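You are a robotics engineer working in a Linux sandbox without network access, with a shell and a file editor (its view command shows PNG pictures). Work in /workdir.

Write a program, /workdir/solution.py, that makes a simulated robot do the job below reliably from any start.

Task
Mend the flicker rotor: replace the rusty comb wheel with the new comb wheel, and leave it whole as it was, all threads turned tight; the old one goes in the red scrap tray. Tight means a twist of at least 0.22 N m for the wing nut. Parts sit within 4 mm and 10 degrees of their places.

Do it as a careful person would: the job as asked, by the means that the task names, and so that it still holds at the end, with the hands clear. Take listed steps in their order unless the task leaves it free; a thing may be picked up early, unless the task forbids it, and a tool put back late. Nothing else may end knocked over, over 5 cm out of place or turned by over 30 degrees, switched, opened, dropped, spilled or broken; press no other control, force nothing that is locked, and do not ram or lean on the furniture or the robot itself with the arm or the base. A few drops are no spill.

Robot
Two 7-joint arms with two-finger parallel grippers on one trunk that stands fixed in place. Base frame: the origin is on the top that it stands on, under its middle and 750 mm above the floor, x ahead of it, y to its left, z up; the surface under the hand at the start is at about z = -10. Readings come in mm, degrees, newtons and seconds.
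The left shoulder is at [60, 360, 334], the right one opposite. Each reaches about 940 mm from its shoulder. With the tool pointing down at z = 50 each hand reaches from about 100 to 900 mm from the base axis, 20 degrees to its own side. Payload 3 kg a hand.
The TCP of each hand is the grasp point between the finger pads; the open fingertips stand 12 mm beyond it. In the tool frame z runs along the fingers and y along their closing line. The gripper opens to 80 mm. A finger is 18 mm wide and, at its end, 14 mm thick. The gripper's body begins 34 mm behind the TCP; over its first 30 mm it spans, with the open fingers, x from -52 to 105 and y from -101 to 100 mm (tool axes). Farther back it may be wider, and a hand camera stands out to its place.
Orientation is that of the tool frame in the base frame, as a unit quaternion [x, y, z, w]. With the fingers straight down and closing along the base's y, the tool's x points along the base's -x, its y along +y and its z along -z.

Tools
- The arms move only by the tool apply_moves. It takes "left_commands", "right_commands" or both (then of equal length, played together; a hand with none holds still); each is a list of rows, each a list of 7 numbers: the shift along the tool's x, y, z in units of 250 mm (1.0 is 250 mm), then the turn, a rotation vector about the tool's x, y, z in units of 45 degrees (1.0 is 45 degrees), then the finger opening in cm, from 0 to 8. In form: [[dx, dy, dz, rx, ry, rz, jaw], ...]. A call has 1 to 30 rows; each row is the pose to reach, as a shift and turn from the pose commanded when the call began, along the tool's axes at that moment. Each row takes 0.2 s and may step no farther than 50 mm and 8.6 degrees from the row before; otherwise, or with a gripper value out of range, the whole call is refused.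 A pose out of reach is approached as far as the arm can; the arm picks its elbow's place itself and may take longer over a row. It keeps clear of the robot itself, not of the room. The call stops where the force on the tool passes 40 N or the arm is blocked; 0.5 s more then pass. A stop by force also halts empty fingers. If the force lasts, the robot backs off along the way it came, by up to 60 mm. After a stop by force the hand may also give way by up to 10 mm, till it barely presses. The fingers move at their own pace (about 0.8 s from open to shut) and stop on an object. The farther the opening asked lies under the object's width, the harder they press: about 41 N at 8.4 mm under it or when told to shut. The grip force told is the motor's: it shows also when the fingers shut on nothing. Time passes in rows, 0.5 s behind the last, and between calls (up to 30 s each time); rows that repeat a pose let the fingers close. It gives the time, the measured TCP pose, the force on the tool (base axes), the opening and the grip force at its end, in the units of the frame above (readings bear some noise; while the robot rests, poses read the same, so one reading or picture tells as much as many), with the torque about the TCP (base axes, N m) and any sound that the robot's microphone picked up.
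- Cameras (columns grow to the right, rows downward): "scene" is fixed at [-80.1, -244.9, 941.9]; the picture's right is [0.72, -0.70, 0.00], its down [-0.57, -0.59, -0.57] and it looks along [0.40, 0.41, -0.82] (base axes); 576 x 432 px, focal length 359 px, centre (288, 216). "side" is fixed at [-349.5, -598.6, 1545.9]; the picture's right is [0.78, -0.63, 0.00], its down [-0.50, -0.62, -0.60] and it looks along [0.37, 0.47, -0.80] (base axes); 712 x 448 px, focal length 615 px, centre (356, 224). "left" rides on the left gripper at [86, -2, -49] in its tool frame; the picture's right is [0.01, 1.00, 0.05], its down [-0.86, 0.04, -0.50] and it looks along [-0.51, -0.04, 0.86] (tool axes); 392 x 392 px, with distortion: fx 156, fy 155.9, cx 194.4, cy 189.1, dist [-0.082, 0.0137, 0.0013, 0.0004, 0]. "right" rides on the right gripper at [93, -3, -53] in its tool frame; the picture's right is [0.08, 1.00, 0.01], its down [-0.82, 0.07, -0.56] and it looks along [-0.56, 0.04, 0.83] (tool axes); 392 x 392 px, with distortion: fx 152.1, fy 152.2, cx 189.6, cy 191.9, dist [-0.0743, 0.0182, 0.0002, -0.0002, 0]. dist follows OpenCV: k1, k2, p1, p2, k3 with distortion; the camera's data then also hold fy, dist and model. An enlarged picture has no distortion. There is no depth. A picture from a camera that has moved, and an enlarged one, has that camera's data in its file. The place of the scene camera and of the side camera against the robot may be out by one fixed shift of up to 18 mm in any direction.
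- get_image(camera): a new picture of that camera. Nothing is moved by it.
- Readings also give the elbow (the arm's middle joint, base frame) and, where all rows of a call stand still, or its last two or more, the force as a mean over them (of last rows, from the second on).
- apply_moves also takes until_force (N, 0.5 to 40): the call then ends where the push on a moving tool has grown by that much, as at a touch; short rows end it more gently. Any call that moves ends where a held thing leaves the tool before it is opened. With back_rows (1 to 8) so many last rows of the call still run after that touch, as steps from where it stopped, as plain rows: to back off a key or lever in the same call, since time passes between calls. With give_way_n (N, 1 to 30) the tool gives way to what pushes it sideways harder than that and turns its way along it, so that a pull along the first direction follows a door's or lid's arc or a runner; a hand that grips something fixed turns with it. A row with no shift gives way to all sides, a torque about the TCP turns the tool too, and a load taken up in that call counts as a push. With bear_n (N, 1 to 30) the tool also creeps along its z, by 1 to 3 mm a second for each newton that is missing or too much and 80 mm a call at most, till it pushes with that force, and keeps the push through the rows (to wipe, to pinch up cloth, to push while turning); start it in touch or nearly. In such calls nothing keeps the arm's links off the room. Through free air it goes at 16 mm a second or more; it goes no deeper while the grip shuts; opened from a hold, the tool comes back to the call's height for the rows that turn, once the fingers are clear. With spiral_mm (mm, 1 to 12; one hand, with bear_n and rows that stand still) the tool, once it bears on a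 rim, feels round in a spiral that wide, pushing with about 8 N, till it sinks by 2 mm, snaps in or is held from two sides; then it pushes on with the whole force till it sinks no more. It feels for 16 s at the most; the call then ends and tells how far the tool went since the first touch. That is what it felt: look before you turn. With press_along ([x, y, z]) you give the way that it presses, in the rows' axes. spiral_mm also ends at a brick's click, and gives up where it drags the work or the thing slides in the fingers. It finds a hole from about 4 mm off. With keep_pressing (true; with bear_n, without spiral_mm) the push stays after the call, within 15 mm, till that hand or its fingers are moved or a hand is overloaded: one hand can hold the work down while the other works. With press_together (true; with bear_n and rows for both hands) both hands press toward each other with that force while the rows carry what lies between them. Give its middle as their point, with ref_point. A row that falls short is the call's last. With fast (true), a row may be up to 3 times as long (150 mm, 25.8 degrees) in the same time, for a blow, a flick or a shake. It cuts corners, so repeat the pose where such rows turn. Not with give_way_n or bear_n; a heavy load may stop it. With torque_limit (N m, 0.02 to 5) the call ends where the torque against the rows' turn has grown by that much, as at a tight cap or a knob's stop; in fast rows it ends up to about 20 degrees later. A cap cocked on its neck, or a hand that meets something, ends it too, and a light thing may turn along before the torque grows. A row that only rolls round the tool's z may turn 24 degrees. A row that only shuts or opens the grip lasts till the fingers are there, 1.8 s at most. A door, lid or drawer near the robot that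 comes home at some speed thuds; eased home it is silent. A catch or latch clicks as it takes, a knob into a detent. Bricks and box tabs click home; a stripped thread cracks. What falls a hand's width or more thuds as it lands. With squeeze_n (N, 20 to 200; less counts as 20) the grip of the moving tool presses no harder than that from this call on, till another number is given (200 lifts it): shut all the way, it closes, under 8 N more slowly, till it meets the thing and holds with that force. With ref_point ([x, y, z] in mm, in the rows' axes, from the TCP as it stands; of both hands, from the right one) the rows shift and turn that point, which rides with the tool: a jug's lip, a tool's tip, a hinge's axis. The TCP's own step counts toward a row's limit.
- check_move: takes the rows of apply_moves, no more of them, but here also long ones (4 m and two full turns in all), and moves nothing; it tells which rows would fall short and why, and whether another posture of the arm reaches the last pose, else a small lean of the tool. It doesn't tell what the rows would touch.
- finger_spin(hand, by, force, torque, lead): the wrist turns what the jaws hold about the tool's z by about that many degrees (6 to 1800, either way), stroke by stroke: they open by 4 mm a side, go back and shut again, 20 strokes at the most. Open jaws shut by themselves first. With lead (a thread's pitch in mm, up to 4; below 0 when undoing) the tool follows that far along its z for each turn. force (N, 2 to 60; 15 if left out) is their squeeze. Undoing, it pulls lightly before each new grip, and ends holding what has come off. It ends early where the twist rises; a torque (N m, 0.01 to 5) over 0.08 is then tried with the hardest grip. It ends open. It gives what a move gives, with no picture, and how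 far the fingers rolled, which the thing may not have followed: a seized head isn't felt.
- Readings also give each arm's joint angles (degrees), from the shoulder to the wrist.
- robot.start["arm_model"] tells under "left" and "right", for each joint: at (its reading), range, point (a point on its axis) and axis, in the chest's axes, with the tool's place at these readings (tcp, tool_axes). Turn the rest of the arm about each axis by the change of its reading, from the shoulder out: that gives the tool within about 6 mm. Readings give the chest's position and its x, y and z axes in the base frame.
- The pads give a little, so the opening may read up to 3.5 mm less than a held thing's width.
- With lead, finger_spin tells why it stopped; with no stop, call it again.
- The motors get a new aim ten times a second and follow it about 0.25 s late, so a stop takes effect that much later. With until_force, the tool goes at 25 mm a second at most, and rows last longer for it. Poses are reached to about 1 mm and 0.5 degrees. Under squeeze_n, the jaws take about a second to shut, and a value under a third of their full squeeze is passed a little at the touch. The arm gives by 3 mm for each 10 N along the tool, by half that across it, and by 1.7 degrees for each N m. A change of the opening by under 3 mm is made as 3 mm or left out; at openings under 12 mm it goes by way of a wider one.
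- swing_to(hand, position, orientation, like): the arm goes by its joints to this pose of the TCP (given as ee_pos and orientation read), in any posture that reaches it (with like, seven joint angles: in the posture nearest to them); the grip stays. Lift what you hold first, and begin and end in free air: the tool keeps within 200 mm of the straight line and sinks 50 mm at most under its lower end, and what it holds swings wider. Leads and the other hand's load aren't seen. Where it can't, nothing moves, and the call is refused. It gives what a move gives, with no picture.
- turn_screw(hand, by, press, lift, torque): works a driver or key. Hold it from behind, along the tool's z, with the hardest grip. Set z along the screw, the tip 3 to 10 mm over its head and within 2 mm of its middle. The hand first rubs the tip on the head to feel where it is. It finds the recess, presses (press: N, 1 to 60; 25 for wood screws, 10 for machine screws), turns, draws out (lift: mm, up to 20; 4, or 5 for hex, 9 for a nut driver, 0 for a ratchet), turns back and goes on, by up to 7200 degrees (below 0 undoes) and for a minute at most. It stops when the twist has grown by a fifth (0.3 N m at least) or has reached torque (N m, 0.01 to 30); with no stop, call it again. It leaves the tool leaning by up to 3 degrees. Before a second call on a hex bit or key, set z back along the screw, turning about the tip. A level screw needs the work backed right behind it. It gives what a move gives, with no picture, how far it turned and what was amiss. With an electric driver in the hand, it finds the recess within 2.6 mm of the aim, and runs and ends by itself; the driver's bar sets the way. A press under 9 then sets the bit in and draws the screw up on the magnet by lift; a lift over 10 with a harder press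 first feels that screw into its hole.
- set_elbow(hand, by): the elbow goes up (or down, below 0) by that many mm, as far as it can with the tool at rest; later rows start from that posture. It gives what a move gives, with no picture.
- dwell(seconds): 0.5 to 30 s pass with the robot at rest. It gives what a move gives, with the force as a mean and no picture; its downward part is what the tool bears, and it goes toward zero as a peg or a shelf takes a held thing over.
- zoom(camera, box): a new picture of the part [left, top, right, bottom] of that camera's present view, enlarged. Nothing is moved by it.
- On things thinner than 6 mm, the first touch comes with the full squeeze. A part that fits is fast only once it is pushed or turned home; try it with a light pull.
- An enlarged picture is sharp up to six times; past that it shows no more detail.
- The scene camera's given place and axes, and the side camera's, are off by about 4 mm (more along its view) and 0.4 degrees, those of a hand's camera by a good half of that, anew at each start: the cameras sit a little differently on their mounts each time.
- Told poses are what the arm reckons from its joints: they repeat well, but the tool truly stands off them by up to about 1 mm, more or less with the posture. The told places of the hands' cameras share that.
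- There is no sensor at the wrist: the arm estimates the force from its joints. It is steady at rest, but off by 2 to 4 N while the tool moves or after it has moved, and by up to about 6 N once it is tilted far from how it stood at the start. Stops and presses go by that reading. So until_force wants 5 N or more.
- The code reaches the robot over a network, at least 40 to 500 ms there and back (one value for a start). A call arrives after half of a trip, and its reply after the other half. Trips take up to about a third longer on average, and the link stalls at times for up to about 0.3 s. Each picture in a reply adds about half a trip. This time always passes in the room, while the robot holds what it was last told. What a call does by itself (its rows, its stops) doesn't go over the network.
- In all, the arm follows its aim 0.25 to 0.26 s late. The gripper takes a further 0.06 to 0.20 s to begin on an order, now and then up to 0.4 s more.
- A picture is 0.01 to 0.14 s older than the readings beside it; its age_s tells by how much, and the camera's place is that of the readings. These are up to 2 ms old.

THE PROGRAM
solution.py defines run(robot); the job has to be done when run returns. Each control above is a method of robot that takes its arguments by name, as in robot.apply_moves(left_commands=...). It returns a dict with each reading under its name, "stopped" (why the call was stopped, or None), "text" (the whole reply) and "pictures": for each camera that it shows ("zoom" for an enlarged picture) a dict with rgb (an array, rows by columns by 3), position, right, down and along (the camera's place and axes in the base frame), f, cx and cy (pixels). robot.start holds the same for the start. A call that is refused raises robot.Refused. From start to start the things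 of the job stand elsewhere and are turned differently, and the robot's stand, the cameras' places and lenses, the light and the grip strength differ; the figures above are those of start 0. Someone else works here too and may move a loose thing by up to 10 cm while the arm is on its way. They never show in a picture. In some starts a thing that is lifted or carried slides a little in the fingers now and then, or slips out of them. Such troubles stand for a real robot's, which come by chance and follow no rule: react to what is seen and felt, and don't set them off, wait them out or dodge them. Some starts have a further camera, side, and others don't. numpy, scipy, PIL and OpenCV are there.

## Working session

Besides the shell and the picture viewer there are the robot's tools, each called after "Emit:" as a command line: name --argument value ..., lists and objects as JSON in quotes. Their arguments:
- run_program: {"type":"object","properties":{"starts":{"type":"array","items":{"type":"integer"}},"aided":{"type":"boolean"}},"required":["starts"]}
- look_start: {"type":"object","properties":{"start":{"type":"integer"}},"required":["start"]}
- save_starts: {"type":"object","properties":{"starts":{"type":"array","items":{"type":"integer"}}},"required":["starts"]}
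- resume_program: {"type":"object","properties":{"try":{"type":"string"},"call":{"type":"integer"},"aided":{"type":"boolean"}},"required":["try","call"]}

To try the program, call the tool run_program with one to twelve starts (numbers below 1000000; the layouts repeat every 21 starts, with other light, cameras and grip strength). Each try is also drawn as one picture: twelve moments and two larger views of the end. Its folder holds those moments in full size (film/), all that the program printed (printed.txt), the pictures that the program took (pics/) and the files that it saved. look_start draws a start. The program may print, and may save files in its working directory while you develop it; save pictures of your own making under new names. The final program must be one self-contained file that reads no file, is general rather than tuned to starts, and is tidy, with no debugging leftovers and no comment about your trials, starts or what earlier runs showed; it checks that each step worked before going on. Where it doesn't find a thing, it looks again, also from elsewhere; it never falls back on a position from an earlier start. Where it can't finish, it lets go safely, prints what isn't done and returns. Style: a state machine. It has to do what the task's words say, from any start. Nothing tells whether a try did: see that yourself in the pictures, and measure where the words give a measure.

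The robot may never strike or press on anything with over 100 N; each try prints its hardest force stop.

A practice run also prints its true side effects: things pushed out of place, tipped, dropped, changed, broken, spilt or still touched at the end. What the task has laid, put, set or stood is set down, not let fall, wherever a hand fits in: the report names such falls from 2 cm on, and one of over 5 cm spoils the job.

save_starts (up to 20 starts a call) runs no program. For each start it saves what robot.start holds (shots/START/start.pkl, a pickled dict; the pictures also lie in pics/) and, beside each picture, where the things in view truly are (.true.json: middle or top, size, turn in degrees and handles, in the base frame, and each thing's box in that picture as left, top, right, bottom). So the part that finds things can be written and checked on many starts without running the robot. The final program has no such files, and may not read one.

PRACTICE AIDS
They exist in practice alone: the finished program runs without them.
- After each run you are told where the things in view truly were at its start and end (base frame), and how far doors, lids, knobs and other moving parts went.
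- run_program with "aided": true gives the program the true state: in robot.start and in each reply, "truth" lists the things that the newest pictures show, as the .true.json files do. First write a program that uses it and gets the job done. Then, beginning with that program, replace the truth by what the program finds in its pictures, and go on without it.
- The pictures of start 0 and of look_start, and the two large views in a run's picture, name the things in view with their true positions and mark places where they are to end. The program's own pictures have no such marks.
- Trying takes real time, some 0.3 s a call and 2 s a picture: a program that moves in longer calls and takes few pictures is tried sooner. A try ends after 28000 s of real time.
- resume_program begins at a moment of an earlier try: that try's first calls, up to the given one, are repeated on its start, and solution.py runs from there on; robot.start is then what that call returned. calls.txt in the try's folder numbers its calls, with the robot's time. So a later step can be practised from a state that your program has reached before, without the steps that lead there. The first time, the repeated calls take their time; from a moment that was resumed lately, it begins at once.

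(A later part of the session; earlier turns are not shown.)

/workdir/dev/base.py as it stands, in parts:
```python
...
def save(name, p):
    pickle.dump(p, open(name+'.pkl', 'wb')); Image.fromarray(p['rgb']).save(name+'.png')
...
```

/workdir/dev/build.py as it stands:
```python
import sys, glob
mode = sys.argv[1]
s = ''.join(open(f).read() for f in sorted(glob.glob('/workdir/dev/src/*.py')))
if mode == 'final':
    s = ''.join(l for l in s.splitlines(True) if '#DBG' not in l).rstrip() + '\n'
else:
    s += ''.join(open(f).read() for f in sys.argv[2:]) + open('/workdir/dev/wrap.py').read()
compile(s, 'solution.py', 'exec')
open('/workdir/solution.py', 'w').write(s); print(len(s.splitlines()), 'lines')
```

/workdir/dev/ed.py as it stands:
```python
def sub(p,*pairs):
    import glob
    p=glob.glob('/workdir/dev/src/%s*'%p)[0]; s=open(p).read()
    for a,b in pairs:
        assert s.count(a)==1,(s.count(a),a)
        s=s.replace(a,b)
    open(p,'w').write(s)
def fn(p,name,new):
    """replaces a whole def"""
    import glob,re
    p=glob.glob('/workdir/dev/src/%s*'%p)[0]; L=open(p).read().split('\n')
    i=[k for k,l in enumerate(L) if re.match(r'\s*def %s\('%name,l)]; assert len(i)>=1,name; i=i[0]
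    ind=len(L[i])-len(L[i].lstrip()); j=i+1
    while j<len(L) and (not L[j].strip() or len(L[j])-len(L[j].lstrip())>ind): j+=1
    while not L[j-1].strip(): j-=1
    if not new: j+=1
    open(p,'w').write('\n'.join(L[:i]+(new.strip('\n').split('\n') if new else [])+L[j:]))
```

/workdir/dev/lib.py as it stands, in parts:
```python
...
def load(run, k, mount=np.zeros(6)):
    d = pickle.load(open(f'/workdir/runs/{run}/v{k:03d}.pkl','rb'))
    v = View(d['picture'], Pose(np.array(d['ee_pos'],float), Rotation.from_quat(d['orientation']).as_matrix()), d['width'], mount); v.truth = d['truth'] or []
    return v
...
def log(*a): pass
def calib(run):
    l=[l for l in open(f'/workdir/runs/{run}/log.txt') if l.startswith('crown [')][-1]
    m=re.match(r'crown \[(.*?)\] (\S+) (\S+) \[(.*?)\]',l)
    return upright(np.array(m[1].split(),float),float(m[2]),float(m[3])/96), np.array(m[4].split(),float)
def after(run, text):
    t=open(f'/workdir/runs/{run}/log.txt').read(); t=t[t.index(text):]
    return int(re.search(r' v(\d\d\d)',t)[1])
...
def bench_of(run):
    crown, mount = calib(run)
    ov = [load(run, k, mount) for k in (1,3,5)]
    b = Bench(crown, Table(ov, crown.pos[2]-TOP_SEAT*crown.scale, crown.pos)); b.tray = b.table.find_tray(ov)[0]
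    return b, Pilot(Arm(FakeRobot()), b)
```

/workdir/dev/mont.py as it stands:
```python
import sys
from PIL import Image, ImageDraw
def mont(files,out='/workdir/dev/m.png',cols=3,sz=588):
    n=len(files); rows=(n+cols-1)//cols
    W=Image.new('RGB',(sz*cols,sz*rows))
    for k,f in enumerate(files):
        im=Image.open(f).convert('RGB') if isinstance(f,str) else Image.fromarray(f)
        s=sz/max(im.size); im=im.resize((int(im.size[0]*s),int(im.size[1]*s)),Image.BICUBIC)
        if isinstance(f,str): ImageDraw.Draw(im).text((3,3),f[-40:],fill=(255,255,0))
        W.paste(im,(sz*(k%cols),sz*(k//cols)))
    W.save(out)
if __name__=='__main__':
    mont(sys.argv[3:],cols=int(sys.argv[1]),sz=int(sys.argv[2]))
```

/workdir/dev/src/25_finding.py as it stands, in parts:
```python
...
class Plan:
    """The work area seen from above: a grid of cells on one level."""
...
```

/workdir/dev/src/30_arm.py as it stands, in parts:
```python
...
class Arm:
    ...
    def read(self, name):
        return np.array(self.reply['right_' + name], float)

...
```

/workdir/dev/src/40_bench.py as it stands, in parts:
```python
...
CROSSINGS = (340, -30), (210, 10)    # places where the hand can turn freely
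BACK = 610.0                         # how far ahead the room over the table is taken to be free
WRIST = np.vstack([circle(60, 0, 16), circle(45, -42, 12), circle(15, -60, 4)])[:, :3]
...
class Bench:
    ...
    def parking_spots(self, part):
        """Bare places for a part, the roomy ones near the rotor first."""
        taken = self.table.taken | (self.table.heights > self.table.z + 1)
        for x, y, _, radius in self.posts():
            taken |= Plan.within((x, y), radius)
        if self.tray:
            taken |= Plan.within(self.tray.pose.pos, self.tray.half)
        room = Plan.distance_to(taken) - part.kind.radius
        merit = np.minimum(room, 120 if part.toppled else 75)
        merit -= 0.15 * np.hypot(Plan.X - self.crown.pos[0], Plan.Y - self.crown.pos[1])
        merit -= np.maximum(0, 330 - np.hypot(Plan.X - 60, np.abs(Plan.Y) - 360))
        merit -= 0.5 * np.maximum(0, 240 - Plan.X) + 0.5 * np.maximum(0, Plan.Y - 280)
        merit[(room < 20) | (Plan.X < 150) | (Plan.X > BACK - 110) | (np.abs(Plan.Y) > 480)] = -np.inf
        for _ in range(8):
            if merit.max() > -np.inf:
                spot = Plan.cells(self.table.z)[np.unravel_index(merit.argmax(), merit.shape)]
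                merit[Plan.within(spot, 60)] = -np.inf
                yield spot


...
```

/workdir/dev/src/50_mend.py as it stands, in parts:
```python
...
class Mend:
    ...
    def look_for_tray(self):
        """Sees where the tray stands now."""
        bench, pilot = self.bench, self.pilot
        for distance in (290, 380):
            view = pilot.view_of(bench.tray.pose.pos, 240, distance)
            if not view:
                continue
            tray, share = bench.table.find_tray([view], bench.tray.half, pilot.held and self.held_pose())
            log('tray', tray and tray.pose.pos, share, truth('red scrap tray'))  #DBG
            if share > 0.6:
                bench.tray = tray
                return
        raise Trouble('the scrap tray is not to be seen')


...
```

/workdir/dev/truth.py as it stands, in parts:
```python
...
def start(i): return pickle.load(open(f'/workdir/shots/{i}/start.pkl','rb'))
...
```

```bash
cd /workdir/dev && sed -n 455,482p ../runs/040_start7/log.txt | grep -v "zoom v" | sed 's/  */ /g' | cut -c1-200; grep -h "^tray" ../runs/0[23][0-9]_start*/log.txt | sed 's/.*\] \(0\.[0-9]*\|1\.[0-9]*\) .*/\1/' | sort -n | uniq -c | awk '{printf "%s:%s ", $2,$1}'
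```

```text
 430 apply 1 t 603.0 [ 402.3 -314.6 15. ] yaw 44.8 lean 0.1 F [ 1.2 0.2 -0.3] Tz 0.07 w 80.0 J 129 -28 -139 153 -78 18
 431 apply 4 t 604.6 [ 401.5 -314.3 72.9] yaw 44.8 lean 0.2 F [ 0.9 -0.2 0.5] Tz 0.03 w 80.0 J 109 -16 -115 161 -52 19
sight 0.64 [ 402.2 -314.1 -2.4] 125.7 tilt 0.0 from [ 388.2 -300.4 -2.9]
STATE DECIDE top wheel
STATE PICK_UP top wheel
 435 apply 1 t 607.4 [ 402.3 -314. 63.1] yaw 45.2 lean -0.0 F [ 1.5 -0.4 1.5] Tz 0.26 w 49.9 J 117 -17 -123 160 -56 17
sight 0.64 [ 402.1 -314.4 -2.3] 124.56 tilt 0.0 from [ 402.2 -314.1 -2.4]
 437 apply 1 t 609.1 [ 402.5 -314.2 53.5] yaw 45.2 lean -0.0 F [1.8 0.5 2.2] Tz 0.29 w 49.9 J 121 -19 -128 158 -61 17
 438 apply 14 {'until_force': 6.0} t 612.7 [ 401.8 -313.8 13.9] yaw 44.7 lean 0.1 F [ 1.1 -0.5 1.2] Tz -0.05 w 49.9 J 129 -29 -139 153 -78 18
 439 apply 1 t 614.6 [ 401.7 -313.9 13.9] yaw 44.7 lean 0.1 F [ 0.9 -0.5 1.2] Tz -0.05 w 30.7 J 129 -29 -139 153 -78 18
 440 apply 10 {'until_force': 28} t 617.4 [ 401.5 -314.3 63. ] yaw 44.7 lean 0.0 F [1.9 0. 0.7] Tz -0.22 w 30.7 J 116 -17 -122 160 -57 17
STATE DECIDE top wheel
STATE PARK top wheel
 443 apply 3 t 620.1 [ 401.7 -315. 153.6] yaw 44.7 lean 0.0 F [ 0.3 0.4 -0.4] Tz -0.17 w 30.7 J 66 -29 -68 162 -46 38
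 444 apply 1 t 621.1 [ 388. -299.9 152.9] yaw 45.3 lean -0.1 F [ 1.3 -1.3 -0.5] Tz 0.03 w 30.7 J 65 -30 -65 165 -47 38
 445 get_image v076 {}
bare 0 697 535 [0.009999999776482582, -0.029999999329447746, -0.09000000357627869]
 447 apply 3 t 623.6 [ 386.9 -299.3 63.1] yaw 44.8 lean 0.3 F [1.4 0.2 1. ] Tz 0.2 w 30.7 J 123 -13 -125 163 -49 14
 448 apply 1 t 624.7 [ 387.4 -299.4 55. ] yaw 45.2 lean 0.2 F [0.7 0.8 0.4] Tz 0.29 w 30.7 J 128 -15 -131 161 -56 14
 449 apply 18 {'until_force': 6.0} t 628.6 [ 387.7 -299.3 13.7] yaw 45.0 lean 0.1 F [ 1.2 -0.9 1.2] Tz 0.15 w 30.7 J 129 -29 -137 154 -82 19 stopped in row 16 (right hand): the force on the tool passe
set down [0.1 0.2 0.4] 0.0
 450 apply 1 t 629.8 [ 387.7 -299.3 13.6] yaw 45.0 lean 0.1 F [ 1.5 -0.8 0.9] Tz 0.11 w 49.6 J 129 -29 -137 154 -82 19
 451 apply 4 t 631.4 [ 387.2 -300. 73.5] yaw 45.0 lean 0.1 F [0.9 0.7 0.2] Tz -0.06 w 49.6 J 108 -15 -111 163 -52 18
sight 0.65 [ 388. -299.1 -2.5] 124.84 tilt 0.0 from [ 388.1 -299.8 -2.9]
STATE DECIDE top wheel
0.13:2 0.16:1 0.17:2 0.19:1 0.2:1 0.21:1 0.22:4 0.23:1 0.24:2 0.25:3 0.31:1 0.33:1 0.64:1 0.66:1 0.67:1 0.72:1 0.75:2 0.76:3 0.77:1 0.79:2 0.8:2 0.82:1 0.83:1 0.84:2 0.86:1 0.87:1 0.89:1 0.91:1 0.93:3 0.95:6 0.97:4 0.98:1 0.99:2 
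```

```bash
cd /workdir/dev && python3 - <<'E'
from ed import *
sub('40',("""        merit -= np.maximum(0, 330 - np.hypot(Plan.X - 60, np.abs(Plan.Y) - 360))
""","""        for (x, y), berth in ARM_BERTHS:
            merit -= np.maximum(0, berth - np.hypot(Plan.X - x, Plan.Y - y))
"""),
("BACK = 610.0 ","ARM_BERTHS = ((60, 360), 330), ((60, -360), 370)    # the arms' feet, and how far from them parts are best laid\nBACK = 610.0 "))
sub('50',("""            if share > 0.6:
                bench.tray = tray""","""            if share > 0.45:
                bench.tray = tray"""))
E
python3 build.py dev
```

```text
1752 lines
```

Emit:
run_program --starts '[21,22,23,24,25,26,27,28,29,30,31,32]' --aided true

```text
start 21: the program ran to its end; ended at 813 s after 500 calls; force stops 0; side effects: none; picture: runs/041_start21/film.png
truly, at the start (base frame, mm): comb wheel middle [299.0, 188.0, 55.0], turned -87.0 degrees; comb wheel middle [331.0, 344.0, -2.0], turned 99.0 degrees; brass spacer middle [299.0, 188.0, 96.0], turned -87.0 degrees; comb wheel middle [299.0, 188.0, 109.0], turned -87.0 degrees; end disc middle [299.0, 188.0, 119.0], turned -87.0 degrees; wing nut middle [299.0, 188.0, 134.0], turned 78.0 degrees; rusty comb wheel middle [299.0, 188.0, 82.0], turned -87.0 degrees; red scrap tray inside top [197.0, -105.0, -5.0], turned -113.0 degrees; leaflet middle [553.0, 273.0, 117.0], turned -83.0 degrees; flicker case middle [571.0, 692.0, 98.0], turned -98.0 degrees
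truly, at the end (base frame, mm): comb wheel middle [299.0, 187.0, 55.0], turned -89.0 degrees; comb wheel middle [299.0, 188.0, 82.0], turned 89.0 degrees; brass spacer middle [299.0, 187.0, 95.0], turned -102.0 degrees; comb wheel middle [299.0, 188.0, 108.0], turned -94.0 degrees; end disc middle [299.0, 188.0, 119.0], turned -119.0 degrees; wing nut middle [299.0, 188.0, 132.0], turned -91.0 degrees; rusty comb wheel middle [196.0, -103.0, 2.0], turned -42.0 degrees; red scrap tray inside top [197.0, -105.0, -5.0], turned -113.0 degrees; red scrap tray middle [197.0, -105.0, 7.0], turned -113.0 degrees
PARK upper spacer : the fingers are empty
TAKE_OFF rusty wheel : the arm fell short
PICK_UP top wheel : the fingers are empty
The rotor is mended and the rusty wheel lies in the scrap tray.

start 22: the program ran to its end; ended at 643 s after 399 calls; force stops 0; side effects: none; picture: runs/041_start22/film.png
truly, at the start (base frame, mm): comb wheel middle [364.0, 128.0, 62.0], turned -96.0 degrees; comb wheel middle [385.0, 320.0, 5.0], turned -135.0 degrees; comb wheel middle [364.0, 128.0, 116.0], turned -96.0 degrees; end disc middle [364.0, 128.0, 127.0], turned -96.0 degrees; wing nut middle [364.0, 128.0, 140.0], turned 108.0 degrees; rusty comb wheel middle [364.0, 128.0, 89.0], turned -96.0 degrees; red scrap tray inside top [259.0, -215.0, 1.0], turned -93.0 degrees; leaflet middle [625.0, 107.0, 129.0], turned -95.0 degrees
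truly, at the end (base frame, mm): comb wheel middle [364.0, 128.0, 62.0], turned -98.0 degrees; comb wheel middle [364.0, 128.0, 89.0], turned -99.0 degrees; comb wheel middle [364.0, 128.0, 115.0], turned -103.0 degrees; end disc middle [364.0, 127.0, 126.0], turned -116.0 degrees; wing nut middle [364.0, 128.0, 139.0], turned -162.0 degrees; rusty comb wheel middle [259.0, -215.0, 9.0], turned -156.0 degrees; red scrap tray inside top [259.0, -215.0, 1.0], turned -93.0 degrees; red scrap tray middle [259.0, -215.0, 12.0], turned -93.0 degrees
The rotor is mended and the rusty wheel lies in the scrap tray.

start 23: the program ran to its end; ended at 613 s after 423 calls; force stops 1, the hardest at 40 N; side effects: none; picture: runs/041_start23/film.png
truly, at the start (base frame, mm): comb wheel middle [315.0, 137.0, 61.0], turned -84.0 degrees; comb wheel middle [217.0, 222.0, 2.0], turned 147.0 degrees; comb wheel middle [315.0, 137.0, 116.0], turned -84.0 degrees; end disc middle [315.0, 137.0, 126.0], turned -84.0 degrees; wing nut middle [315.0, 137.0, 140.0], turned -84.0 degrees; rusty comb wheel middle [315.0, 137.0, 88.0], turned -84.0 degrees; red scrap tray inside top [402.0, -202.0, -2.0], turned -118.0 degrees; leaflet middle [538.0, 188.0, 117.0], turned -87.0 degrees; red scrap tray middle [402.0, -202.0, 9.0], turned -118.0 degrees
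truly, at the end (base frame, mm): comb wheel middle [315.0, 136.0, 61.0], turned -87.0 degrees; comb wheel middle [315.0, 136.0, 88.0], turned -175.0 degrees; comb wheel middle [315.0, 137.0, 115.0], turned -89.0 degrees; end disc middle [316.0, 136.0, 126.0], turned -105.0 degrees; wing nut middle [315.0, 137.0, 140.0], turned 157.0 degrees; rusty comb wheel middle [400.0, -204.0, 6.0], turned -84.0 degrees; red scrap tray inside top [402.0, -202.0, -2.0], turned -118.0 degrees; red scrap tray middle [402.0, -202.0, 9.0], turned -118.0 degrees
PICK_UP wing nut : the wing nut is not where it was
The rotor is mended and the rusty wheel lies in the scrap tray.

start 24: the program ran to its end; ended at 567 s after 401 calls; force stops 0; side effects: none; picture: runs/041_start24/film.png
truly, at the start (base frame, mm): comb wheel middle [227.0, 55.0, 54.0], turned -95.0 degrees; comb wheel middle [186.0, 197.0, -2.0], turned 11.0 degrees; comb wheel middle [227.0, 55.0, 107.0], turned -95.0 degrees; end disc middle [227.0, 55.0, 117.0], turned -95.0 degrees; wing nut middle [227.0, 55.0, 131.0], turned -95.0 degrees; rusty comb wheel middle [227.0, 55.0, 81.0], turned -95.0 degrees; red scrap tray inside top [294.0, -257.0, -6.0], turned -82.0 degrees; leaflet middle [527.0, 88.0, 126.0], turned -95.0 degrees; flicker case middle [526.0, 518.0, 89.0], turned -59.0 degrees
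truly, at the end (base frame, mm): comb wheel middle [227.0, 55.0, 54.0], turned -96.0 degrees; comb wheel middle [227.0, 55.0, 81.0], turned 83.0 degrees; comb wheel middle [227.0, 55.0, 107.0], turned -102.0 degrees; end disc middle [227.0, 54.0, 117.0], turned -100.0 degrees; wing nut middle [227.0, 55.0, 130.0], turned -133.0 degrees; rusty comb wheel middle [296.0, -256.0, 2.0], turned -140.0 degrees; red scrap tray inside top [294.0, -257.0, -6.0], turned -82.0 degrees; red scrap tray middle [294.0, -257.0, 4.0], turned -82.0 degrees
The rotor is mended and the rusty wheel lies in the scrap tray.

start 25: the program ran to its end; ended at 819 s after 475 calls; force stops 0; side effects: none; picture: runs/041_start25/film.png
truly, at the start (base frame, mm): comb wheel middle [354.0, 39.0, 67.0], turned -98.0 degrees; comb wheel middle [189.0, 219.0, 7.0], turned 62.0 degrees; comb wheel middle [354.0, 39.0, 123.0], turned -98.0 degrees; end disc middle [354.0, 39.0, 134.0], turned -98.0 degrees; wing nut middle [354.0, 39.0, 148.0], turned 98.0 degrees; rusty comb wheel middle [354.0, 39.0, 95.0], turned -98.0 degrees; red scrap tray inside top [218.0, -228.0, 3.0], turned -105.0 degrees; flicker case middle [706.0, 492.0, 107.0], turned -41.0 degrees; leaflet middle [538.0, 45.0, 127.0], turned -92.0 degrees
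truly, at the end (base frame, mm): comb wheel middle [354.0, 39.0, 67.0], turned -100.0 degrees; comb wheel middle [353.0, 39.0, 94.0], turned 78.0 degrees; comb wheel middle [354.0, 39.0, 122.0], turned -103.0 degrees; end disc middle [354.0, 39.0, 133.0], turned -129.0 degrees; wing nut middle [354.0, 39.0, 147.0], turned 175.0 degrees; rusty comb wheel middle [219.0, -230.0, 11.0], turned -99.0 degrees; red scrap tray inside top [218.0, -228.0, 3.0], turned -105.0 degrees; red scrap tray middle [218.0, -228.0, 13.0], turned -105.0 degrees
PICK_UP wing nut : the wing nut is not where it was
The rotor is mended and the rusty wheel lies in the scrap tray.

start 26: the program ran to its end; ended at 636 s after 436 calls; force stops 0; side effects: none; picture: runs/041_start26/film.png
truly, at the start (base frame, mm): comb wheel middle [335.0, -36.0, 58.0], turned -95.0 degrees; comb wheel middle [221.0, 105.0, 0.0], turned 52.0 degrees; brass spacer middle [335.0, -36.0, 100.0], turned -95.0 degrees; comb wheel middle [335.0, -36.0, 113.0], turned -95.0 degrees; end disc middle [335.0, -36.0, 124.0], turned -95.0 degrees; wing nut middle [335.0, -36.0, 138.0], turned 166.0 degrees; rusty comb wheel middle [335.0, -36.0, 86.0], turned -95.0 degrees; red scrap tray inside top [245.0, -247.0, -4.0], turned -124.0 degrees; leaflet middle [571.0, -41.0, 133.0], turned -82.0 degrees
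truly, at the end (base frame, mm): comb wheel middle [335.0, -36.0, 58.0], turned -98.0 degrees; comb wheel middle [335.0, -36.0, 86.0], turned 81.0 degrees; brass spacer middle [335.0, -36.0, 99.0], turned -91.0 degrees; comb wheel middle [335.0, -36.0, 113.0], turned -101.0 degrees; end disc middle [335.0, -36.0, 123.0], turned -136.0 degrees; wing nut middle [335.0, -36.0, 137.0], turned 85.0 degrees; rusty comb wheel middle [244.0, -249.0, 4.0], turned -171.0 degrees; red scrap tray inside top [245.0, -247.0, -4.0], turned -124.0 degrees; red scrap tray middle [245.0, -247.0, 7.0], turned -124.0 degrees; leaflet middle [571.0, -41.0, 133.0], turned -82.0 degrees
The rotor is mended and the rusty wheel lies in the scrap tray.

start 27: the program ran to its end; ended at 652 s after 449 calls; force stops 1, the hardest at 53 N; side effects: none; picture: runs/041_start27/film.png
truly, at the start (base frame, mm): comb wheel middle [316.0, -33.0, 59.0], turned -76.0 degrees; brass spacer middle [316.0, -33.0, 73.0], turned -76.0 degrees; comb wheel middle [243.0, 166.0, -1.0], turned -13.0 degrees; brass spacer middle [316.0, -33.0, 100.0], turned -76.0 degrees; comb wheel middle [316.0, -33.0, 114.0], turned -76.0 degrees; end disc middle [316.0, -33.0, 125.0], turned -76.0 degrees; wing nut middle [316.0, -33.0, 139.0], turned -76.0 degrees; rusty comb wheel middle [316.0, -33.0, 86.0], turned -76.0 degrees; red scrap tray inside top [336.0, -367.0, -4.0], turned -98.0 degrees; leaflet middle [579.0, 7.0, 114.0], turned -89.0 degrees; red scrap tray middle [336.0, -367.0, 7.0], turned -98.0 degrees
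truly, at the end (base frame, mm): comb wheel middle [316.0, -33.0, 59.0], turned -78.0 degrees; comb wheel middle [316.0, -33.0, 86.0], turned 11.0 degrees; comb wheel middle [316.0, -33.0, 114.0], turned -81.0 degrees; end disc middle [317.0, -34.0, 124.0], turned -89.0 degrees; wing nut middle [316.0, -33.0, 138.0], turned -74.0 degrees; rusty comb wheel middle [337.0, -367.0, 4.0], turned -124.0 degrees; red scrap tray inside top [336.0, -367.0, -4.0], turned -98.0 degrees; red scrap tray middle [336.0, -367.0, 7.0], turned -98.0 degrees
The rotor is mended and the rusty wheel lies in the scrap tray.

start 28: the program ran to its end; ended at 822 s after 550 calls; force stops 0; side effects: none; picture: runs/041_start28/film.png
truly, at the start (base frame, mm): comb wheel middle [233.0, 149.0, 65.0], turned -81.0 degrees; comb wheel middle [77.0, 209.0, 5.0], turned -132.0 degrees; comb wheel middle [233.0, 149.0, 121.0], turned -81.0 degrees; end disc middle [233.0, 149.0, 132.0], turned -81.0 degrees; wing nut middle [233.0, 149.0, 147.0], turned -37.0 degrees; rusty comb wheel middle [233.0, 149.0, 93.0], turned -81.0 degrees; red scrap tray inside top [208.0, -135.0, 1.0], turned -78.0 degrees; leaflet middle [448.0, 189.0, 136.0], turned -92.0 degrees; flicker case middle [396.0, 681.0, 108.0], turned -53.0 degrees
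truly, at the end (base frame, mm): comb wheel middle [233.0, 149.0, 65.0], turned -83.0 degrees; comb wheel middle [233.0, 149.0, 92.0], turned -175.0 degrees; comb wheel middle [233.0, 149.0, 120.0], turned -86.0 degrees; end disc middle [233.0, 149.0, 131.0], turned -98.0 degrees; wing nut middle [233.0, 149.0, 145.0], turned 159.0 degrees; rusty comb wheel middle [209.0, -136.0, 9.0], turned -96.0 degrees; red scrap tray inside top [208.0, -135.0, 1.0], turned -78.0 degrees; red scrap tray middle [208.0, -135.0, 12.0], turned -78.0 degrees; leaflet middle [448.0, 189.0, 136.0], turned -92.0 degrees
The rotor is mended and the rusty wheel lies in the scrap tray.

start 29: the program ran to its end; ended at 802 s after 624 calls; force stops 0; side effects: none; picture: runs/041_start29/film.png
truly, at the start (base frame, mm): comb wheel middle [341.0, 170.0, 54.0], turned -95.0 degrees; brass spacer middle [341.0, 170.0, 67.0], turned -95.0 degrees; comb wheel middle [224.0, 179.0, -2.0], turned 103.0 degrees; brass spacer middle [341.0, 170.0, 93.0], turned -95.0 degrees; comb wheel middle [341.0, 170.0, 106.0], turned -95.0 degrees; end disc middle [341.0, 170.0, 116.0], turned -95.0 degrees; wing nut middle [341.0, 170.0, 129.0], turned -95.0 degrees; rusty comb wheel middle [341.0, 170.0, 80.0], turned -95.0 degrees; red scrap tray inside top [311.0, -169.0, -6.0], turned -129.0 degrees; leaflet middle [547.0, 186.0, 130.0], turned -101.0 degrees; red scrap tray middle [311.0, -169.0, 5.0], turned -129.0 degrees
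truly, at the end (base frame, mm): comb wheel middle [341.0, 170.0, 54.0], turned -96.0 degrees; comb wheel middle [341.0, 169.0, 80.0], turned 81.0 degrees; comb wheel middle [341.0, 170.0, 105.0], turned -102.0 degrees; end disc middle [341.0, 170.0, 115.0], turned -119.0 degrees; wing nut middle [341.0, 170.0, 129.0], turned 168.0 degrees; rusty comb wheel middle [312.0, -169.0, 2.0], turned -109.0 degrees; red scrap tray inside top [311.0, -169.0, -6.0], turned -129.0 degrees; red scrap tray middle [311.0, -169.0, 5.0], turned -129.0 degrees
PICK_UP upper spacer : the upper spacer is not where it was
INSPECT rusty wheel : the scrap tray is not to be seen
INSPECT rusty wheel : the scrap tray is not to be seen
INSPECT rusty wheel : the scrap tray is not to be seen
INSPECT rusty wheel : the scrap tray is not to be seen
INSPECT rusty wheel : the scrap tray is not to be seen
INSPECT rusty wheel : the scrap tray is not to be seen
INSPECT rusty wheel : the scrap tray is not to be seen
INSPECT rusty wheel : the scrap tray is not to be seen
Giving up: the scrap tray is not to be seen. Not done: the last check

start 30: the program ran to its end; ended at 780 s after 433 calls; force stops 0; side effects: none; picture: runs/041_start30/film.png
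truly, at the start (base frame, mm): comb wheel middle [306.0, 44.0, 54.0], turned -102.0 degrees; comb wheel middle [342.0, 294.0, -2.0], turned 1.0 degrees; brass spacer middle [306.0, 44.0, 93.0], turned -102.0 degrees; comb wheel middle [306.0, 44.0, 106.0], turned -102.0 degrees; end disc middle [306.0, 44.0, 117.0], turned -102.0 degrees; wing nut middle [306.0, 44.0, 130.0], turned 110.0 degrees; rusty comb wheel middle [306.0, 44.0, 80.0], turned -102.0 degrees; red scrap tray inside top [191.0, -149.0, -5.0], turned -90.0 degrees; leaflet middle [574.0, 91.0, 114.0], turned -111.0 degrees; flicker case middle [673.0, 452.0, 97.0], turned -105.0 degrees
truly, at the end (base frame, mm): comb wheel middle [306.0, 44.0, 54.0], turned -103.0 degrees; comb wheel middle [306.0, 44.0, 80.0], turned -14.0 degrees; brass spacer middle [307.0, 44.0, 93.0], turned -101.0 degrees; comb wheel middle [306.0, 44.0, 106.0], turned -107.0 degrees; end disc middle [306.0, 44.0, 116.0], turned -118.0 degrees; wing nut middle [306.0, 44.0, 129.0], turned -109.0 degrees; rusty comb wheel middle [188.0, -148.0, 2.0], turned -72.0 degrees; red scrap tray inside top [191.0, -149.0, -5.0], turned -90.0 degrees; red scrap tray middle [191.0, -149.0, 6.0], turned -90.0 degrees
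The rotor is mended and the rusty wheel lies in the scrap tray.

start 31: the program ran to its end; ended at 669 s after 378 calls; force stops 0; side effects: none; picture: runs/041_start31/film.png
truly, at the start (base frame, mm): comb wheel middle [315.0, -46.0, 60.0], turned -92.0 degrees; comb wheel middle [336.0, 236.0, 5.0], turned -103.0 degrees; comb wheel middle [315.0, -46.0, 112.0], turned -92.0 degrees; end disc middle [315.0, -46.0, 122.0], turned -92.0 degrees; wing nut middle [315.0, -46.0, 136.0], turned 5.0 degrees; rusty comb wheel middle [315.0, -46.0, 86.0], turned -92.0 degrees; red scrap tray inside top [270.0, -299.0, 1.0], turned -48.0 degrees; leaflet middle [547.0, -145.0, 129.0], turned -94.0 degrees; flicker case middle [625.0, 495.0, 100.0], turned -72.0 degrees
truly, at the end (base frame, mm): comb wheel middle [315.0, -46.0, 60.0], turned -94.0 degrees; comb wheel middle [315.0, -46.0, 86.0], turned -95.0 degrees; comb wheel middle [315.0, -46.0, 111.0], turned -99.0 degrees; end disc middle [315.0, -46.0, 121.0], turned -113.0 degrees; wing nut middle [315.0, -46.0, 134.0], turned -162.0 degrees; rusty comb wheel middle [269.0, -301.0, 9.0], turned 177.0 degrees; red scrap tray inside top [270.0, -299.0, 1.0], turned -48.0 degrees; red scrap tray middle [270.0, -299.0, 12.0], turned -48.0 degrees; leaflet middle [547.0, -145.0, 129.0], turned -94.0 degrees
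The rotor is mended and the rusty wheel lies in the scrap tray.

start 32: the program ran to its end; ended at 688 s after 389 calls; force stops 0; side effects: none; picture: runs/041_start32/film.png
truly, at the start (base frame, mm): comb wheel middle [298.0, 179.0, 64.0], turned -87.0 degrees; comb wheel middle [312.0, 292.0, 6.0], turned -104.0 degrees; brass spacer middle [298.0, 179.0, 105.0], turned -87.0 degrees; comb wheel middle [298.0, 179.0, 118.0], turned -87.0 degrees; end disc middle [298.0, 179.0, 129.0], turned -87.0 degrees; wing nut middle [298.0, 179.0, 143.0], turned -69.0 degrees; rusty comb wheel middle [298.0, 179.0, 91.0], turned -87.0 degrees; red scrap tray inside top [259.0, -202.0, 2.0], turned -130.0 degrees; leaflet middle [541.0, 162.0, 131.0], turned -88.0 degrees
truly, at the end (base frame, mm): comb wheel middle [298.0, 179.0, 64.0], turned -88.0 degrees; comb wheel middle [297.0, 179.0, 91.0], turned -90.0 degrees; brass spacer middle [298.0, 179.0, 104.0], turned -78.0 degrees; comb wheel middle [298.0, 179.0, 117.0], turned -93.0 degrees; end disc middle [298.0, 178.0, 128.0], turned -89.0 degrees; wing nut middle [298.0, 179.0, 141.0], turned -147.0 degrees; rusty comb wheel middle [261.0, -203.0, 10.0], turned -102.0 degrees; red scrap tray inside top [259.0, -202.0, 2.0], turned -130.0 degrees; red scrap tray middle [259.0, -202.0, 13.0], turned -130.0 degrees
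The rotor is mended and the rusty wheel lies in the scrap tray.
```

```bash
cd /workdir/dev && for r in 23 27; do grep -B4 -A2 "passed its limit" ../runs/041_start$r/log.txt | sed 's/  */ /g' | cut -c1-230; echo; done; grep "^tray\|^reds" ../runs/041_start29/log.txt | head -8; W=200 ./lg 041_start29 "TROUBLE INSPECT" 12 1;  W=200 ./lg 041_start21 "TROUBLE TAKE_OFF" 8 12; grep -c "leant on" ../runs/041*/log.txt | tr '\n' ' '
```

```text
 135 get_image v018 {}
bare 0 177 177 [-0.009999999776482582, -0.019999999552965164, 0.07000000029802322]
 137 apply 3 t 185.1 [375.8 3.7 60. ] yaw 135.3 lean -0.1 F [ 0.3 -0.7 -1.5] Tz 0.07 w 35.5 J 3 28 40 137 -42 26
 138 apply 1 t 186.0 [376.2 4.1 52.3] yaw 134.8 lean 0.4 F [-1.5 -1.2 -2.8] Tz 0.12 w 35.5 J 5 29 38 136 -44 26
 139 apply 19 {'until_force': 6.0} t 190.1 [376.5 4.6 7.2] yaw 134.8 lean 0.0 F [-2.5 -2.8 -1. ] Tz 0.08 w 35.5 J 10 35 30 133 -51 22 stopped in row 18 (right hand): the force on the tool passed its limit at 40 N (the readings are
set down [0.6 0.3 0.1] 0.0
 140 apply 1 t 191.1 [376.6 4.6 7.2] yaw 134.8 lean -0.1 F [-1.7 -0.3 -0.9] Tz -0.02 w 55.4 J 10 35 30 133 -51 22

STATE MAKE_ROOM None
 1 apply 1 t 1.3 [ 482.1 -405.7 409.2] yaw 0.1 lean -0.0 F [0. 0. 0.1] Tz 0.01 w 80.0 J -4 -24 -1 132 0 72
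 2 apply 0 t 3.8 [ 482.1 -405.7 409.3] yaw 0.1 lean -0.0 F [ 0. -0.2 -0.2] Tz 0.01 w 80.0 J -4 -24 -1 132 0 72
 3 swing 0 {'hand': 'left', 'position': [60.0, 830.0, 560.0], 'like': [-90, -10, 0, 100, 0, 90, 0], 'orientation': [-0.71, 0.71, 0.0, 0.0]} t 5.2 [ 482. -406. 409.2] yaw 0.1 lean -0.0 F [0.3 0.2 0.5] Tz -0.09 w 80.0 J -4 -24 -1 13
STATE SURVEY None
 4 apply 6 t 7.0 [ 368.9 -249.8 339.4] yaw 0.1 lean 29.9 F [ 0.8 -1.7 0.9] Tz -0.35 w 80.0 J 3 -20 10 136 9 93

reds [-0.04, 0.31, -0.09] tray [ 312.  -168.   -10.1] 76 0.93
tray [ 312.  -168.   -10.1] 0.44 [([311.0, -169.0, 5.0], -129.0, 0, -10.0)]
tray [ 312.  -168.   -10.1] 0.51 [([311.0, -169.0, 5.0], -129.0, 0, -10.0)]
tray [ 0.  0. -4.] 0.22 [([311.0, -169.0, 5.0], -129.0, 0, -10.0)]
tray [ 312.  -168.   -10.1] 0.13 [([311.0, -169.0, 5.0], -129.0, 0, -10.0)]
tray [ 312.  -168.   -10.1] 0.14 [([311.0, -169.0, 5.0], -129.0, 0, -10.0)]
tray [ 312.  -168.   -10.1] 0.15 [([311.0, -169.0, 5.0], -129.0, 0, -10.0)]
tray [ 312.  -168.   -10.1] 0.13 [([311.0, -169.0, 5.0], -129.0, 0, -10.0)]
 495 apply 1 t 693.5 [341.1 169.2 183.8] yaw 131.3 lean 0.1 w 56.2 
nut 0.86 (array([ 0.1, 0.1, -0.6]), 168) [([341.0, 170.0, 129.0], 168.0, 0, 118.0)]
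final nut gap [ 0.1 0.1 -0.6] [(0.7530780637594511, array([ 0.1, 0.1, -0. ]), -7.29611433287749)]
 499 apply 1 t 695.3 [340.9 168.8 205.2] yaw 131.3 lean 0.1 w 56.2 
 500 apply 8 t 697.7 [ 310.6 -129.4 205.8] yaw 89.7 lean 15.1 w 56.2 
tray [ 312. -168. -10.1] 0.13 [([311.0, -169.0, 5.0], -129.0, 0, -10.0)]
 504 apply 3 t 699.8 [ 310.3 -129.2 295.8] yaw 89.8 lean 15.1 w 56.2 
 505 apply 1 t 700.6 [ 312.5 -140.3 294.9] yaw 89.8 lean 15.2 w 56.2 
tray [ 312. -168. -10.1] 0.14 [([311.0, -169.0, 5.0], -129.0, 0, -10.0)]
TROUBLE INSPECT the scrap tray is not to be seen
STATE RECOVER rusty wheel
 223 check row 10, 11, 12, 13, 14 (row 10: the arm would meet the other arm; short by 28.0 mm and 0.0 degrees; no clear posture reaches the last pose fr
 224 check row 14, 15, 16, 17 (row 14: the arm would meet the other arm; short by 39.0 mm and 0.0 degrees; no clear posture reaches the last pose from h
 225 check row 23, 24, 25, 26 (row 23: the arm would meet the other arm; short by 39.0 mm and 0.0 degrees; no clear posture reaches the last pose from h
 228 apply 3 t 339.0 [210.4 9.9 205.8] yaw 120.2 lean 15.3 w 48.8 
 229 apply 4 t 340.7 [210.1 9.8 206.3] yaw 105.1 lean 36.0 w 48.8 
 230 apply 1 t 341.9 [210. 10.2 182.8] yaw 104.7 lean 35.8 w 48.8 
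 231 apply 5 t 343.6 [277.1 148.2 182.8] yaw 105.2 lean 36.1 w 48.8 
 232 apply 4 t 345.3 [208.4 9.5 182.2] yaw 104.8 lean 35.9 w 48.8 
TROUBLE TAKE_OFF the arm fell short
STATE RECOVER rusty wheel
 233 apply 1 t 346.5 [208.9 10.3 182.6] yaw 104.7 lean 36.0 w 48.8 
 234 apply 3 {uf25} t 347.9 [209.4 9.8 197. ] yaw 104.8 lean 35.6 w 48.8 
 236 apply 5 t 350.4 [299.6 186.5 196. ] yaw 104.7 lean 0.2 w 55.9 
 237 apply 1 t 351.5 [299.2 185.5 186.9] yaw 104.5 lean -0.3 w 55.9 
seated [(0.37, array([ 0.1, -0.4, 0. ]), 0.2)]
STATE DECIDE rusty wheel
 240 apply 6 t 354.7 [298.5 185.8 400.2] yaw 104.5 lean -0.3 w 55.9 
 241 swing 0 {'hand': 'right', 'position': [460.1, -360.0, 403.9], 'like': [0, -10, 0, 110, 0, 80, 0], 'orientation': [0.0, 1.0, 0.0, 0.0]} t 359.1 [ 460.5 -359.9 403.7] yaw -0.1 lean -0.0 w 55.9 
STATE TAKE_OFF rusty wheel
 244 apply 14 t 364.0 [185. -67. 405.2] yaw 105.1 lean 14.9 w 55.9 
../runs/041_start21/log.txt:0 ../runs/041_start22/log.txt:0 ../runs/041_start23/log.txt:0 ../runs/041_start24/log.txt:0 ../runs/041_start25/log.txt:0 ../runs/041_start26/log.txt:0 ../runs/041_start27/log.txt:0 ../runs/041_start28/log.txt:0 ../runs/041_start29/log.txt:0 ../runs/041_start30/log.txt:0 ../runs/041_start31/log.txt:0 ../runs/041_start32/log.txt:0 
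```

```bash
cd /workdir/dev && sed -n 4p ../runs/041_start27/log.txt; head -5 ../runs/041_start27/calls.txt | cut -c1-300; python3 - <<'E'
from lib import *
for s in range(21):
    try: d=pickle.load(open(f'/workdir/shots/{s}/start.pkl','rb'))
    except Exception: continue
    print(s, d['left_ee_pos'], d['left_joint angles'], d['right_ee_pos'])
for s in (27,):
    d=pickle.load(open(f'/workdir/shots/{s}/start.pkl','rb')); print(s, d['left_ee_pos'], d['left_joint angles'], d['right_ee_pos'])
k=after('041_start29','STATE INSPECT'); print(k)
E
grep -h "swing 0 {'hand': 'left'" ../runs/0[34]*/log.txt | grep -c stopped; ls ../runs/041_start27/film
```

```text
    3 swing 0 {'hand': 'left', 'position': [60.0, 830.0, 560.0], 'like': [-90, -10, 0, 100, 0, 90, 0], 'orientation': [-0.71, 0.71, 0.0, 0.0]} t 5.2 [ 482.  -406.   409.2] yaw 0.1 lean -0.0 F [0.3 0.2 0.5] Tz -0.09 w 80.0 J -4 -24 -1 132 0 72 stopped (left hand): the force on the tool passed its limit at 53 N (the readings are from after the stop)
1 1.3 s apply_moves
2 3.8 s apply_moves
3 5.2 s swing_to
4 7.0 s apply_moves
5 7.1 s get_image
0 [385.8, 579.7, 428.2] [-30.5, -30.3, -2.8, 134.4, -1.5, 75.8, -32.6] [555.7, 67.9, 332.8]
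1 [496.3, 348.6, 426.1] [1.0, -22.3, 0.5, 128.0, 0.2, 74.2, 1.4] [606.1, -38.5, 371.3]
2 [426.7, 368.3, 368.8] [-2.1, -34.0, 0.7, 145.9, 0.4, 68.2, -1.7] [532.5, -57.9, 379.8]
3 [487.4, 233.7, 386.2] [8.4, -20.0, 7.2, 131.7, 2.7, 68.2, 14.2] [482.6, -225.0, 389.9]
4 [601.3, 302.8, 432.2] [4.4, -3.4, 1.5, 107.8, 0.0, 75.6, 6.0] [694.4, -360.0, 389.6]
5 [627.4, 144.5, 419.8] [16.5, 8.2, 4.6, 95.2, -0.7, 76.7, 21.2] [415.7, -315.5, 388.6]
6 [551.2, 96.3, 326.8] [24.5, 2.1, 3.8, 116.8, -0.2, 61.2, 28.4] [460.2, -303.9, 397.5]
7 [415.1, 434.5, 390.9] [-9.9, -35.4, -1.6, 143.6, -1.0, 71.9, -11.0] [609.9, 35.9, 361.4]
8 [426.5, 307.1, 342.0] [3.6, -32.3, 4.2, 148.6, 2.5, 63.6, 6.1] [625.5, -49.3, 339.8]
9 [433.5, 354.7, 353.8] [1.2, -32.1, -0.4, 146.7, 0.1, 65.4, 1.1] [594.1, -156.8, 355.8]
10 [659.1, 134.1, 336.0] [16.8, 16.0, 4.3, 96.8, -1.3, 67.2, 21.4] [524.8, -317.4, 364.8]
11 [415.0, 360.5, 436.0] [-0.7, -37.2, 0.5, 138.3, 0.3, 79.0, -0.4] [484.4, -26.6, 435.8]
12 [517.2, 330.2, 348.0] [-1.6, -16.2, 5.0, 133.9, 1.5, 62.2, 2.5] [480.5, -67.7, 367.5]
13 [410.1, 330.4, 374.0] [-0.7, -37.4, 4.8, 147.3, 3.1, 70.0, 2.0] [481.4, -58.3, 375.4]
14 [580.9, 323.8, 337.9] [4.3, -4.6, -0.3, 123.1, 0.0, 61.4, 4.1] [630.1, -229.7, 379.9]
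15 [634.5, 255.2, 417.2] [6.1, 4.0, 4.4, 100.9, -0.3, 75.2, 10.7] [596.7, -238.8, 398.4]
16 [526.4, 401.8, 424.6] [-2.4, -16.7, -2.5, 123.0, -0.7, 73.7, -4.5] [633.1, -145.7, 336.0]
17 [485.9, 260.8, 342.1] [6.6, -19.6, 6.1, 138.0, 2.3, 61.6, 11.2] [580.5, -132.4, 367.6]
18 [525.4, 342.6, 326.3] [1.4, -13.5, 0.7, 134.5, 0.2, 59.0, 2.0] [480.4, -67.5, 424.2]
19 [490.0, 260.0, 421.3] [10.4, -21.4, 2.4, 127.9, 0.9, 73.5, 12.4] [530.1, -143.2, 366.4]
27 [653.1, 119.7, 382.5] [17.8, 14.8, 4.9, 91.6, -1.3, 73.7, 22.9] [482.1, -405.7, 409.3]
55
1
00_0s.png
01_25s.png
02_62s.png
03_85s.png
04_123s.png
05_155s.png
06_215s.png
07_267s.png
08_369s.png
09_459s.png
10_602s.png
11_652s.png
```

View /workdir/runs/041_start27/film.png

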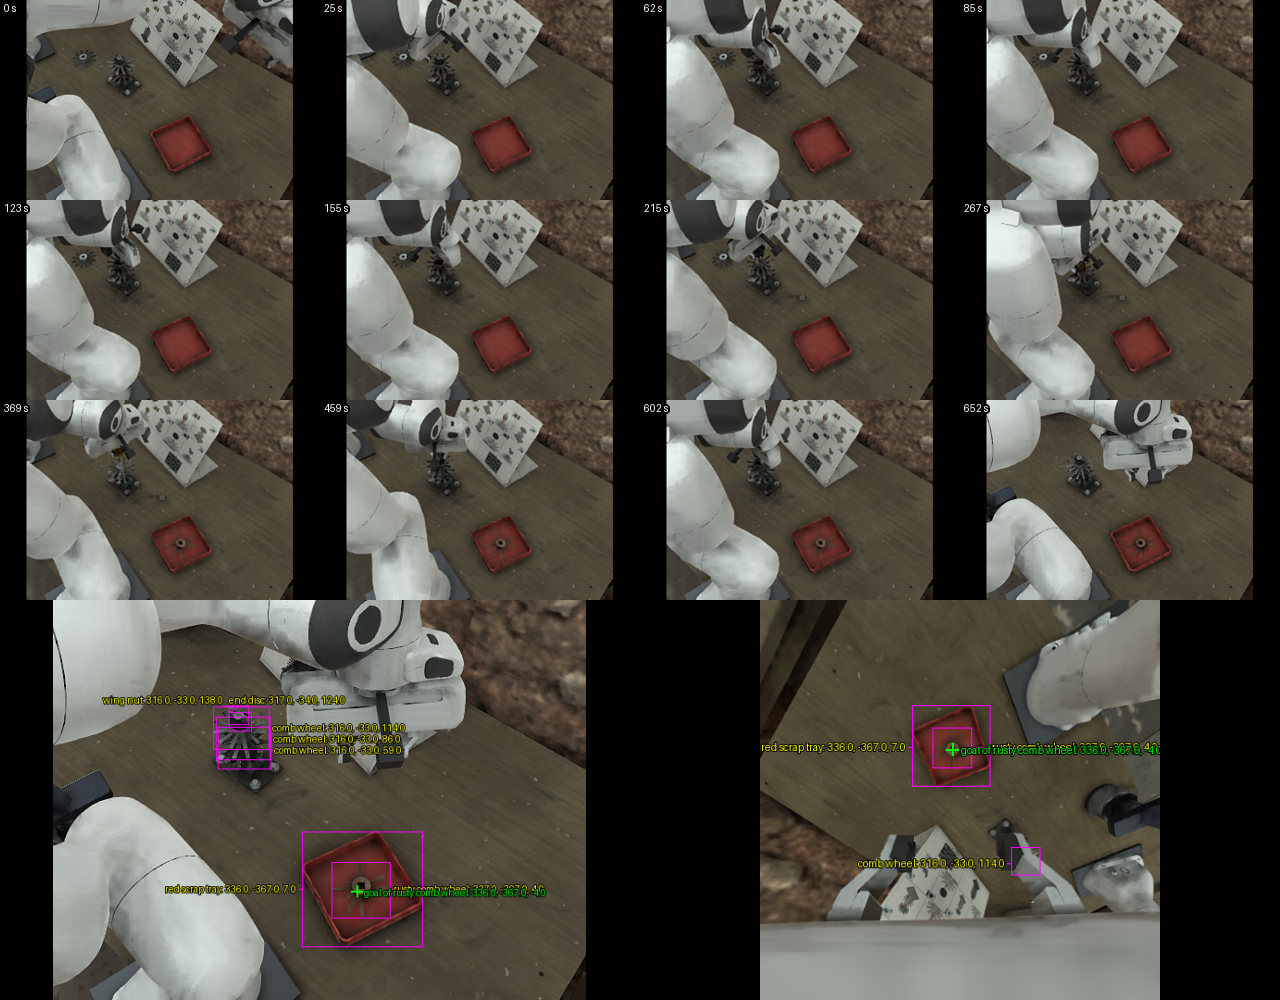

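```bash
cd /workdir/dev && grep -B1 "^tray" ../runs/041_start29/log.txt | head -12 | cut -c1-80; cat > t6.py <<'E'
from lib import *
run='041_start29'; b,p=bench_of(run); crown,mount=calib(run); print(b.table.tint)
t=open(f'/workdir/runs/{run}/log.txt').read()
ks=[int(k) for k in re.findall(r' v(\d\d\d)[^\n]*\ntray',t)][:5]
ims=[];ims2=[]
for k in [1,ks[0],ks[3]]:
    v=load(run,k,mount); ims.append(cv2.resize(v.rgb.astype(np.uint8),(400,400)))
    r=np.log(v.rgb[...,0]+6)-np.log(v.rgb[...,1]+6)-b.table.tint[0]
    ims2.append(cv2.resize(cv2.applyColorMap(np.clip(r*255/0.6,0,255).astype(np.uint8),cv2.COLORMAP_JET)[...,::-1],(400,400)))
from PIL import Image
Image.fromarray(np.vstack([np.hstack(ims),np.hstack(ims2)])).save('m.png')
E
python3 t6.py
```

```text
    207 zoom v026 {'box': [36, 0, 357, 320]}
tray [ 312.  -168.   -10.1] 0.44 [([311.0, -169.0, 5.0], -129.0, 0, -10.0)]
--
    212 zoom v027 {'box': [72, 26, 320, 274]}
tray [ 312.  -168.   -10.1] 0.51 [([311.0, -169.0, 5.0], -129.0, 0, -10.0)]
--
    226 get_image v029 {}
tray [ 0.  0. -4.] 0.22 [([311.0, -169.0, 5.0], -129.0, 0, -10.0)]
--
    501 zoom v056 {'box': [36, 0, 357, 321]}
tray [ 312.  -168.   -10.1] 0.13 [([311.0, -169.0, 5.0], -129.0, 0, -10.0)]
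--
[ 0.28 -0.15  4.24]
```

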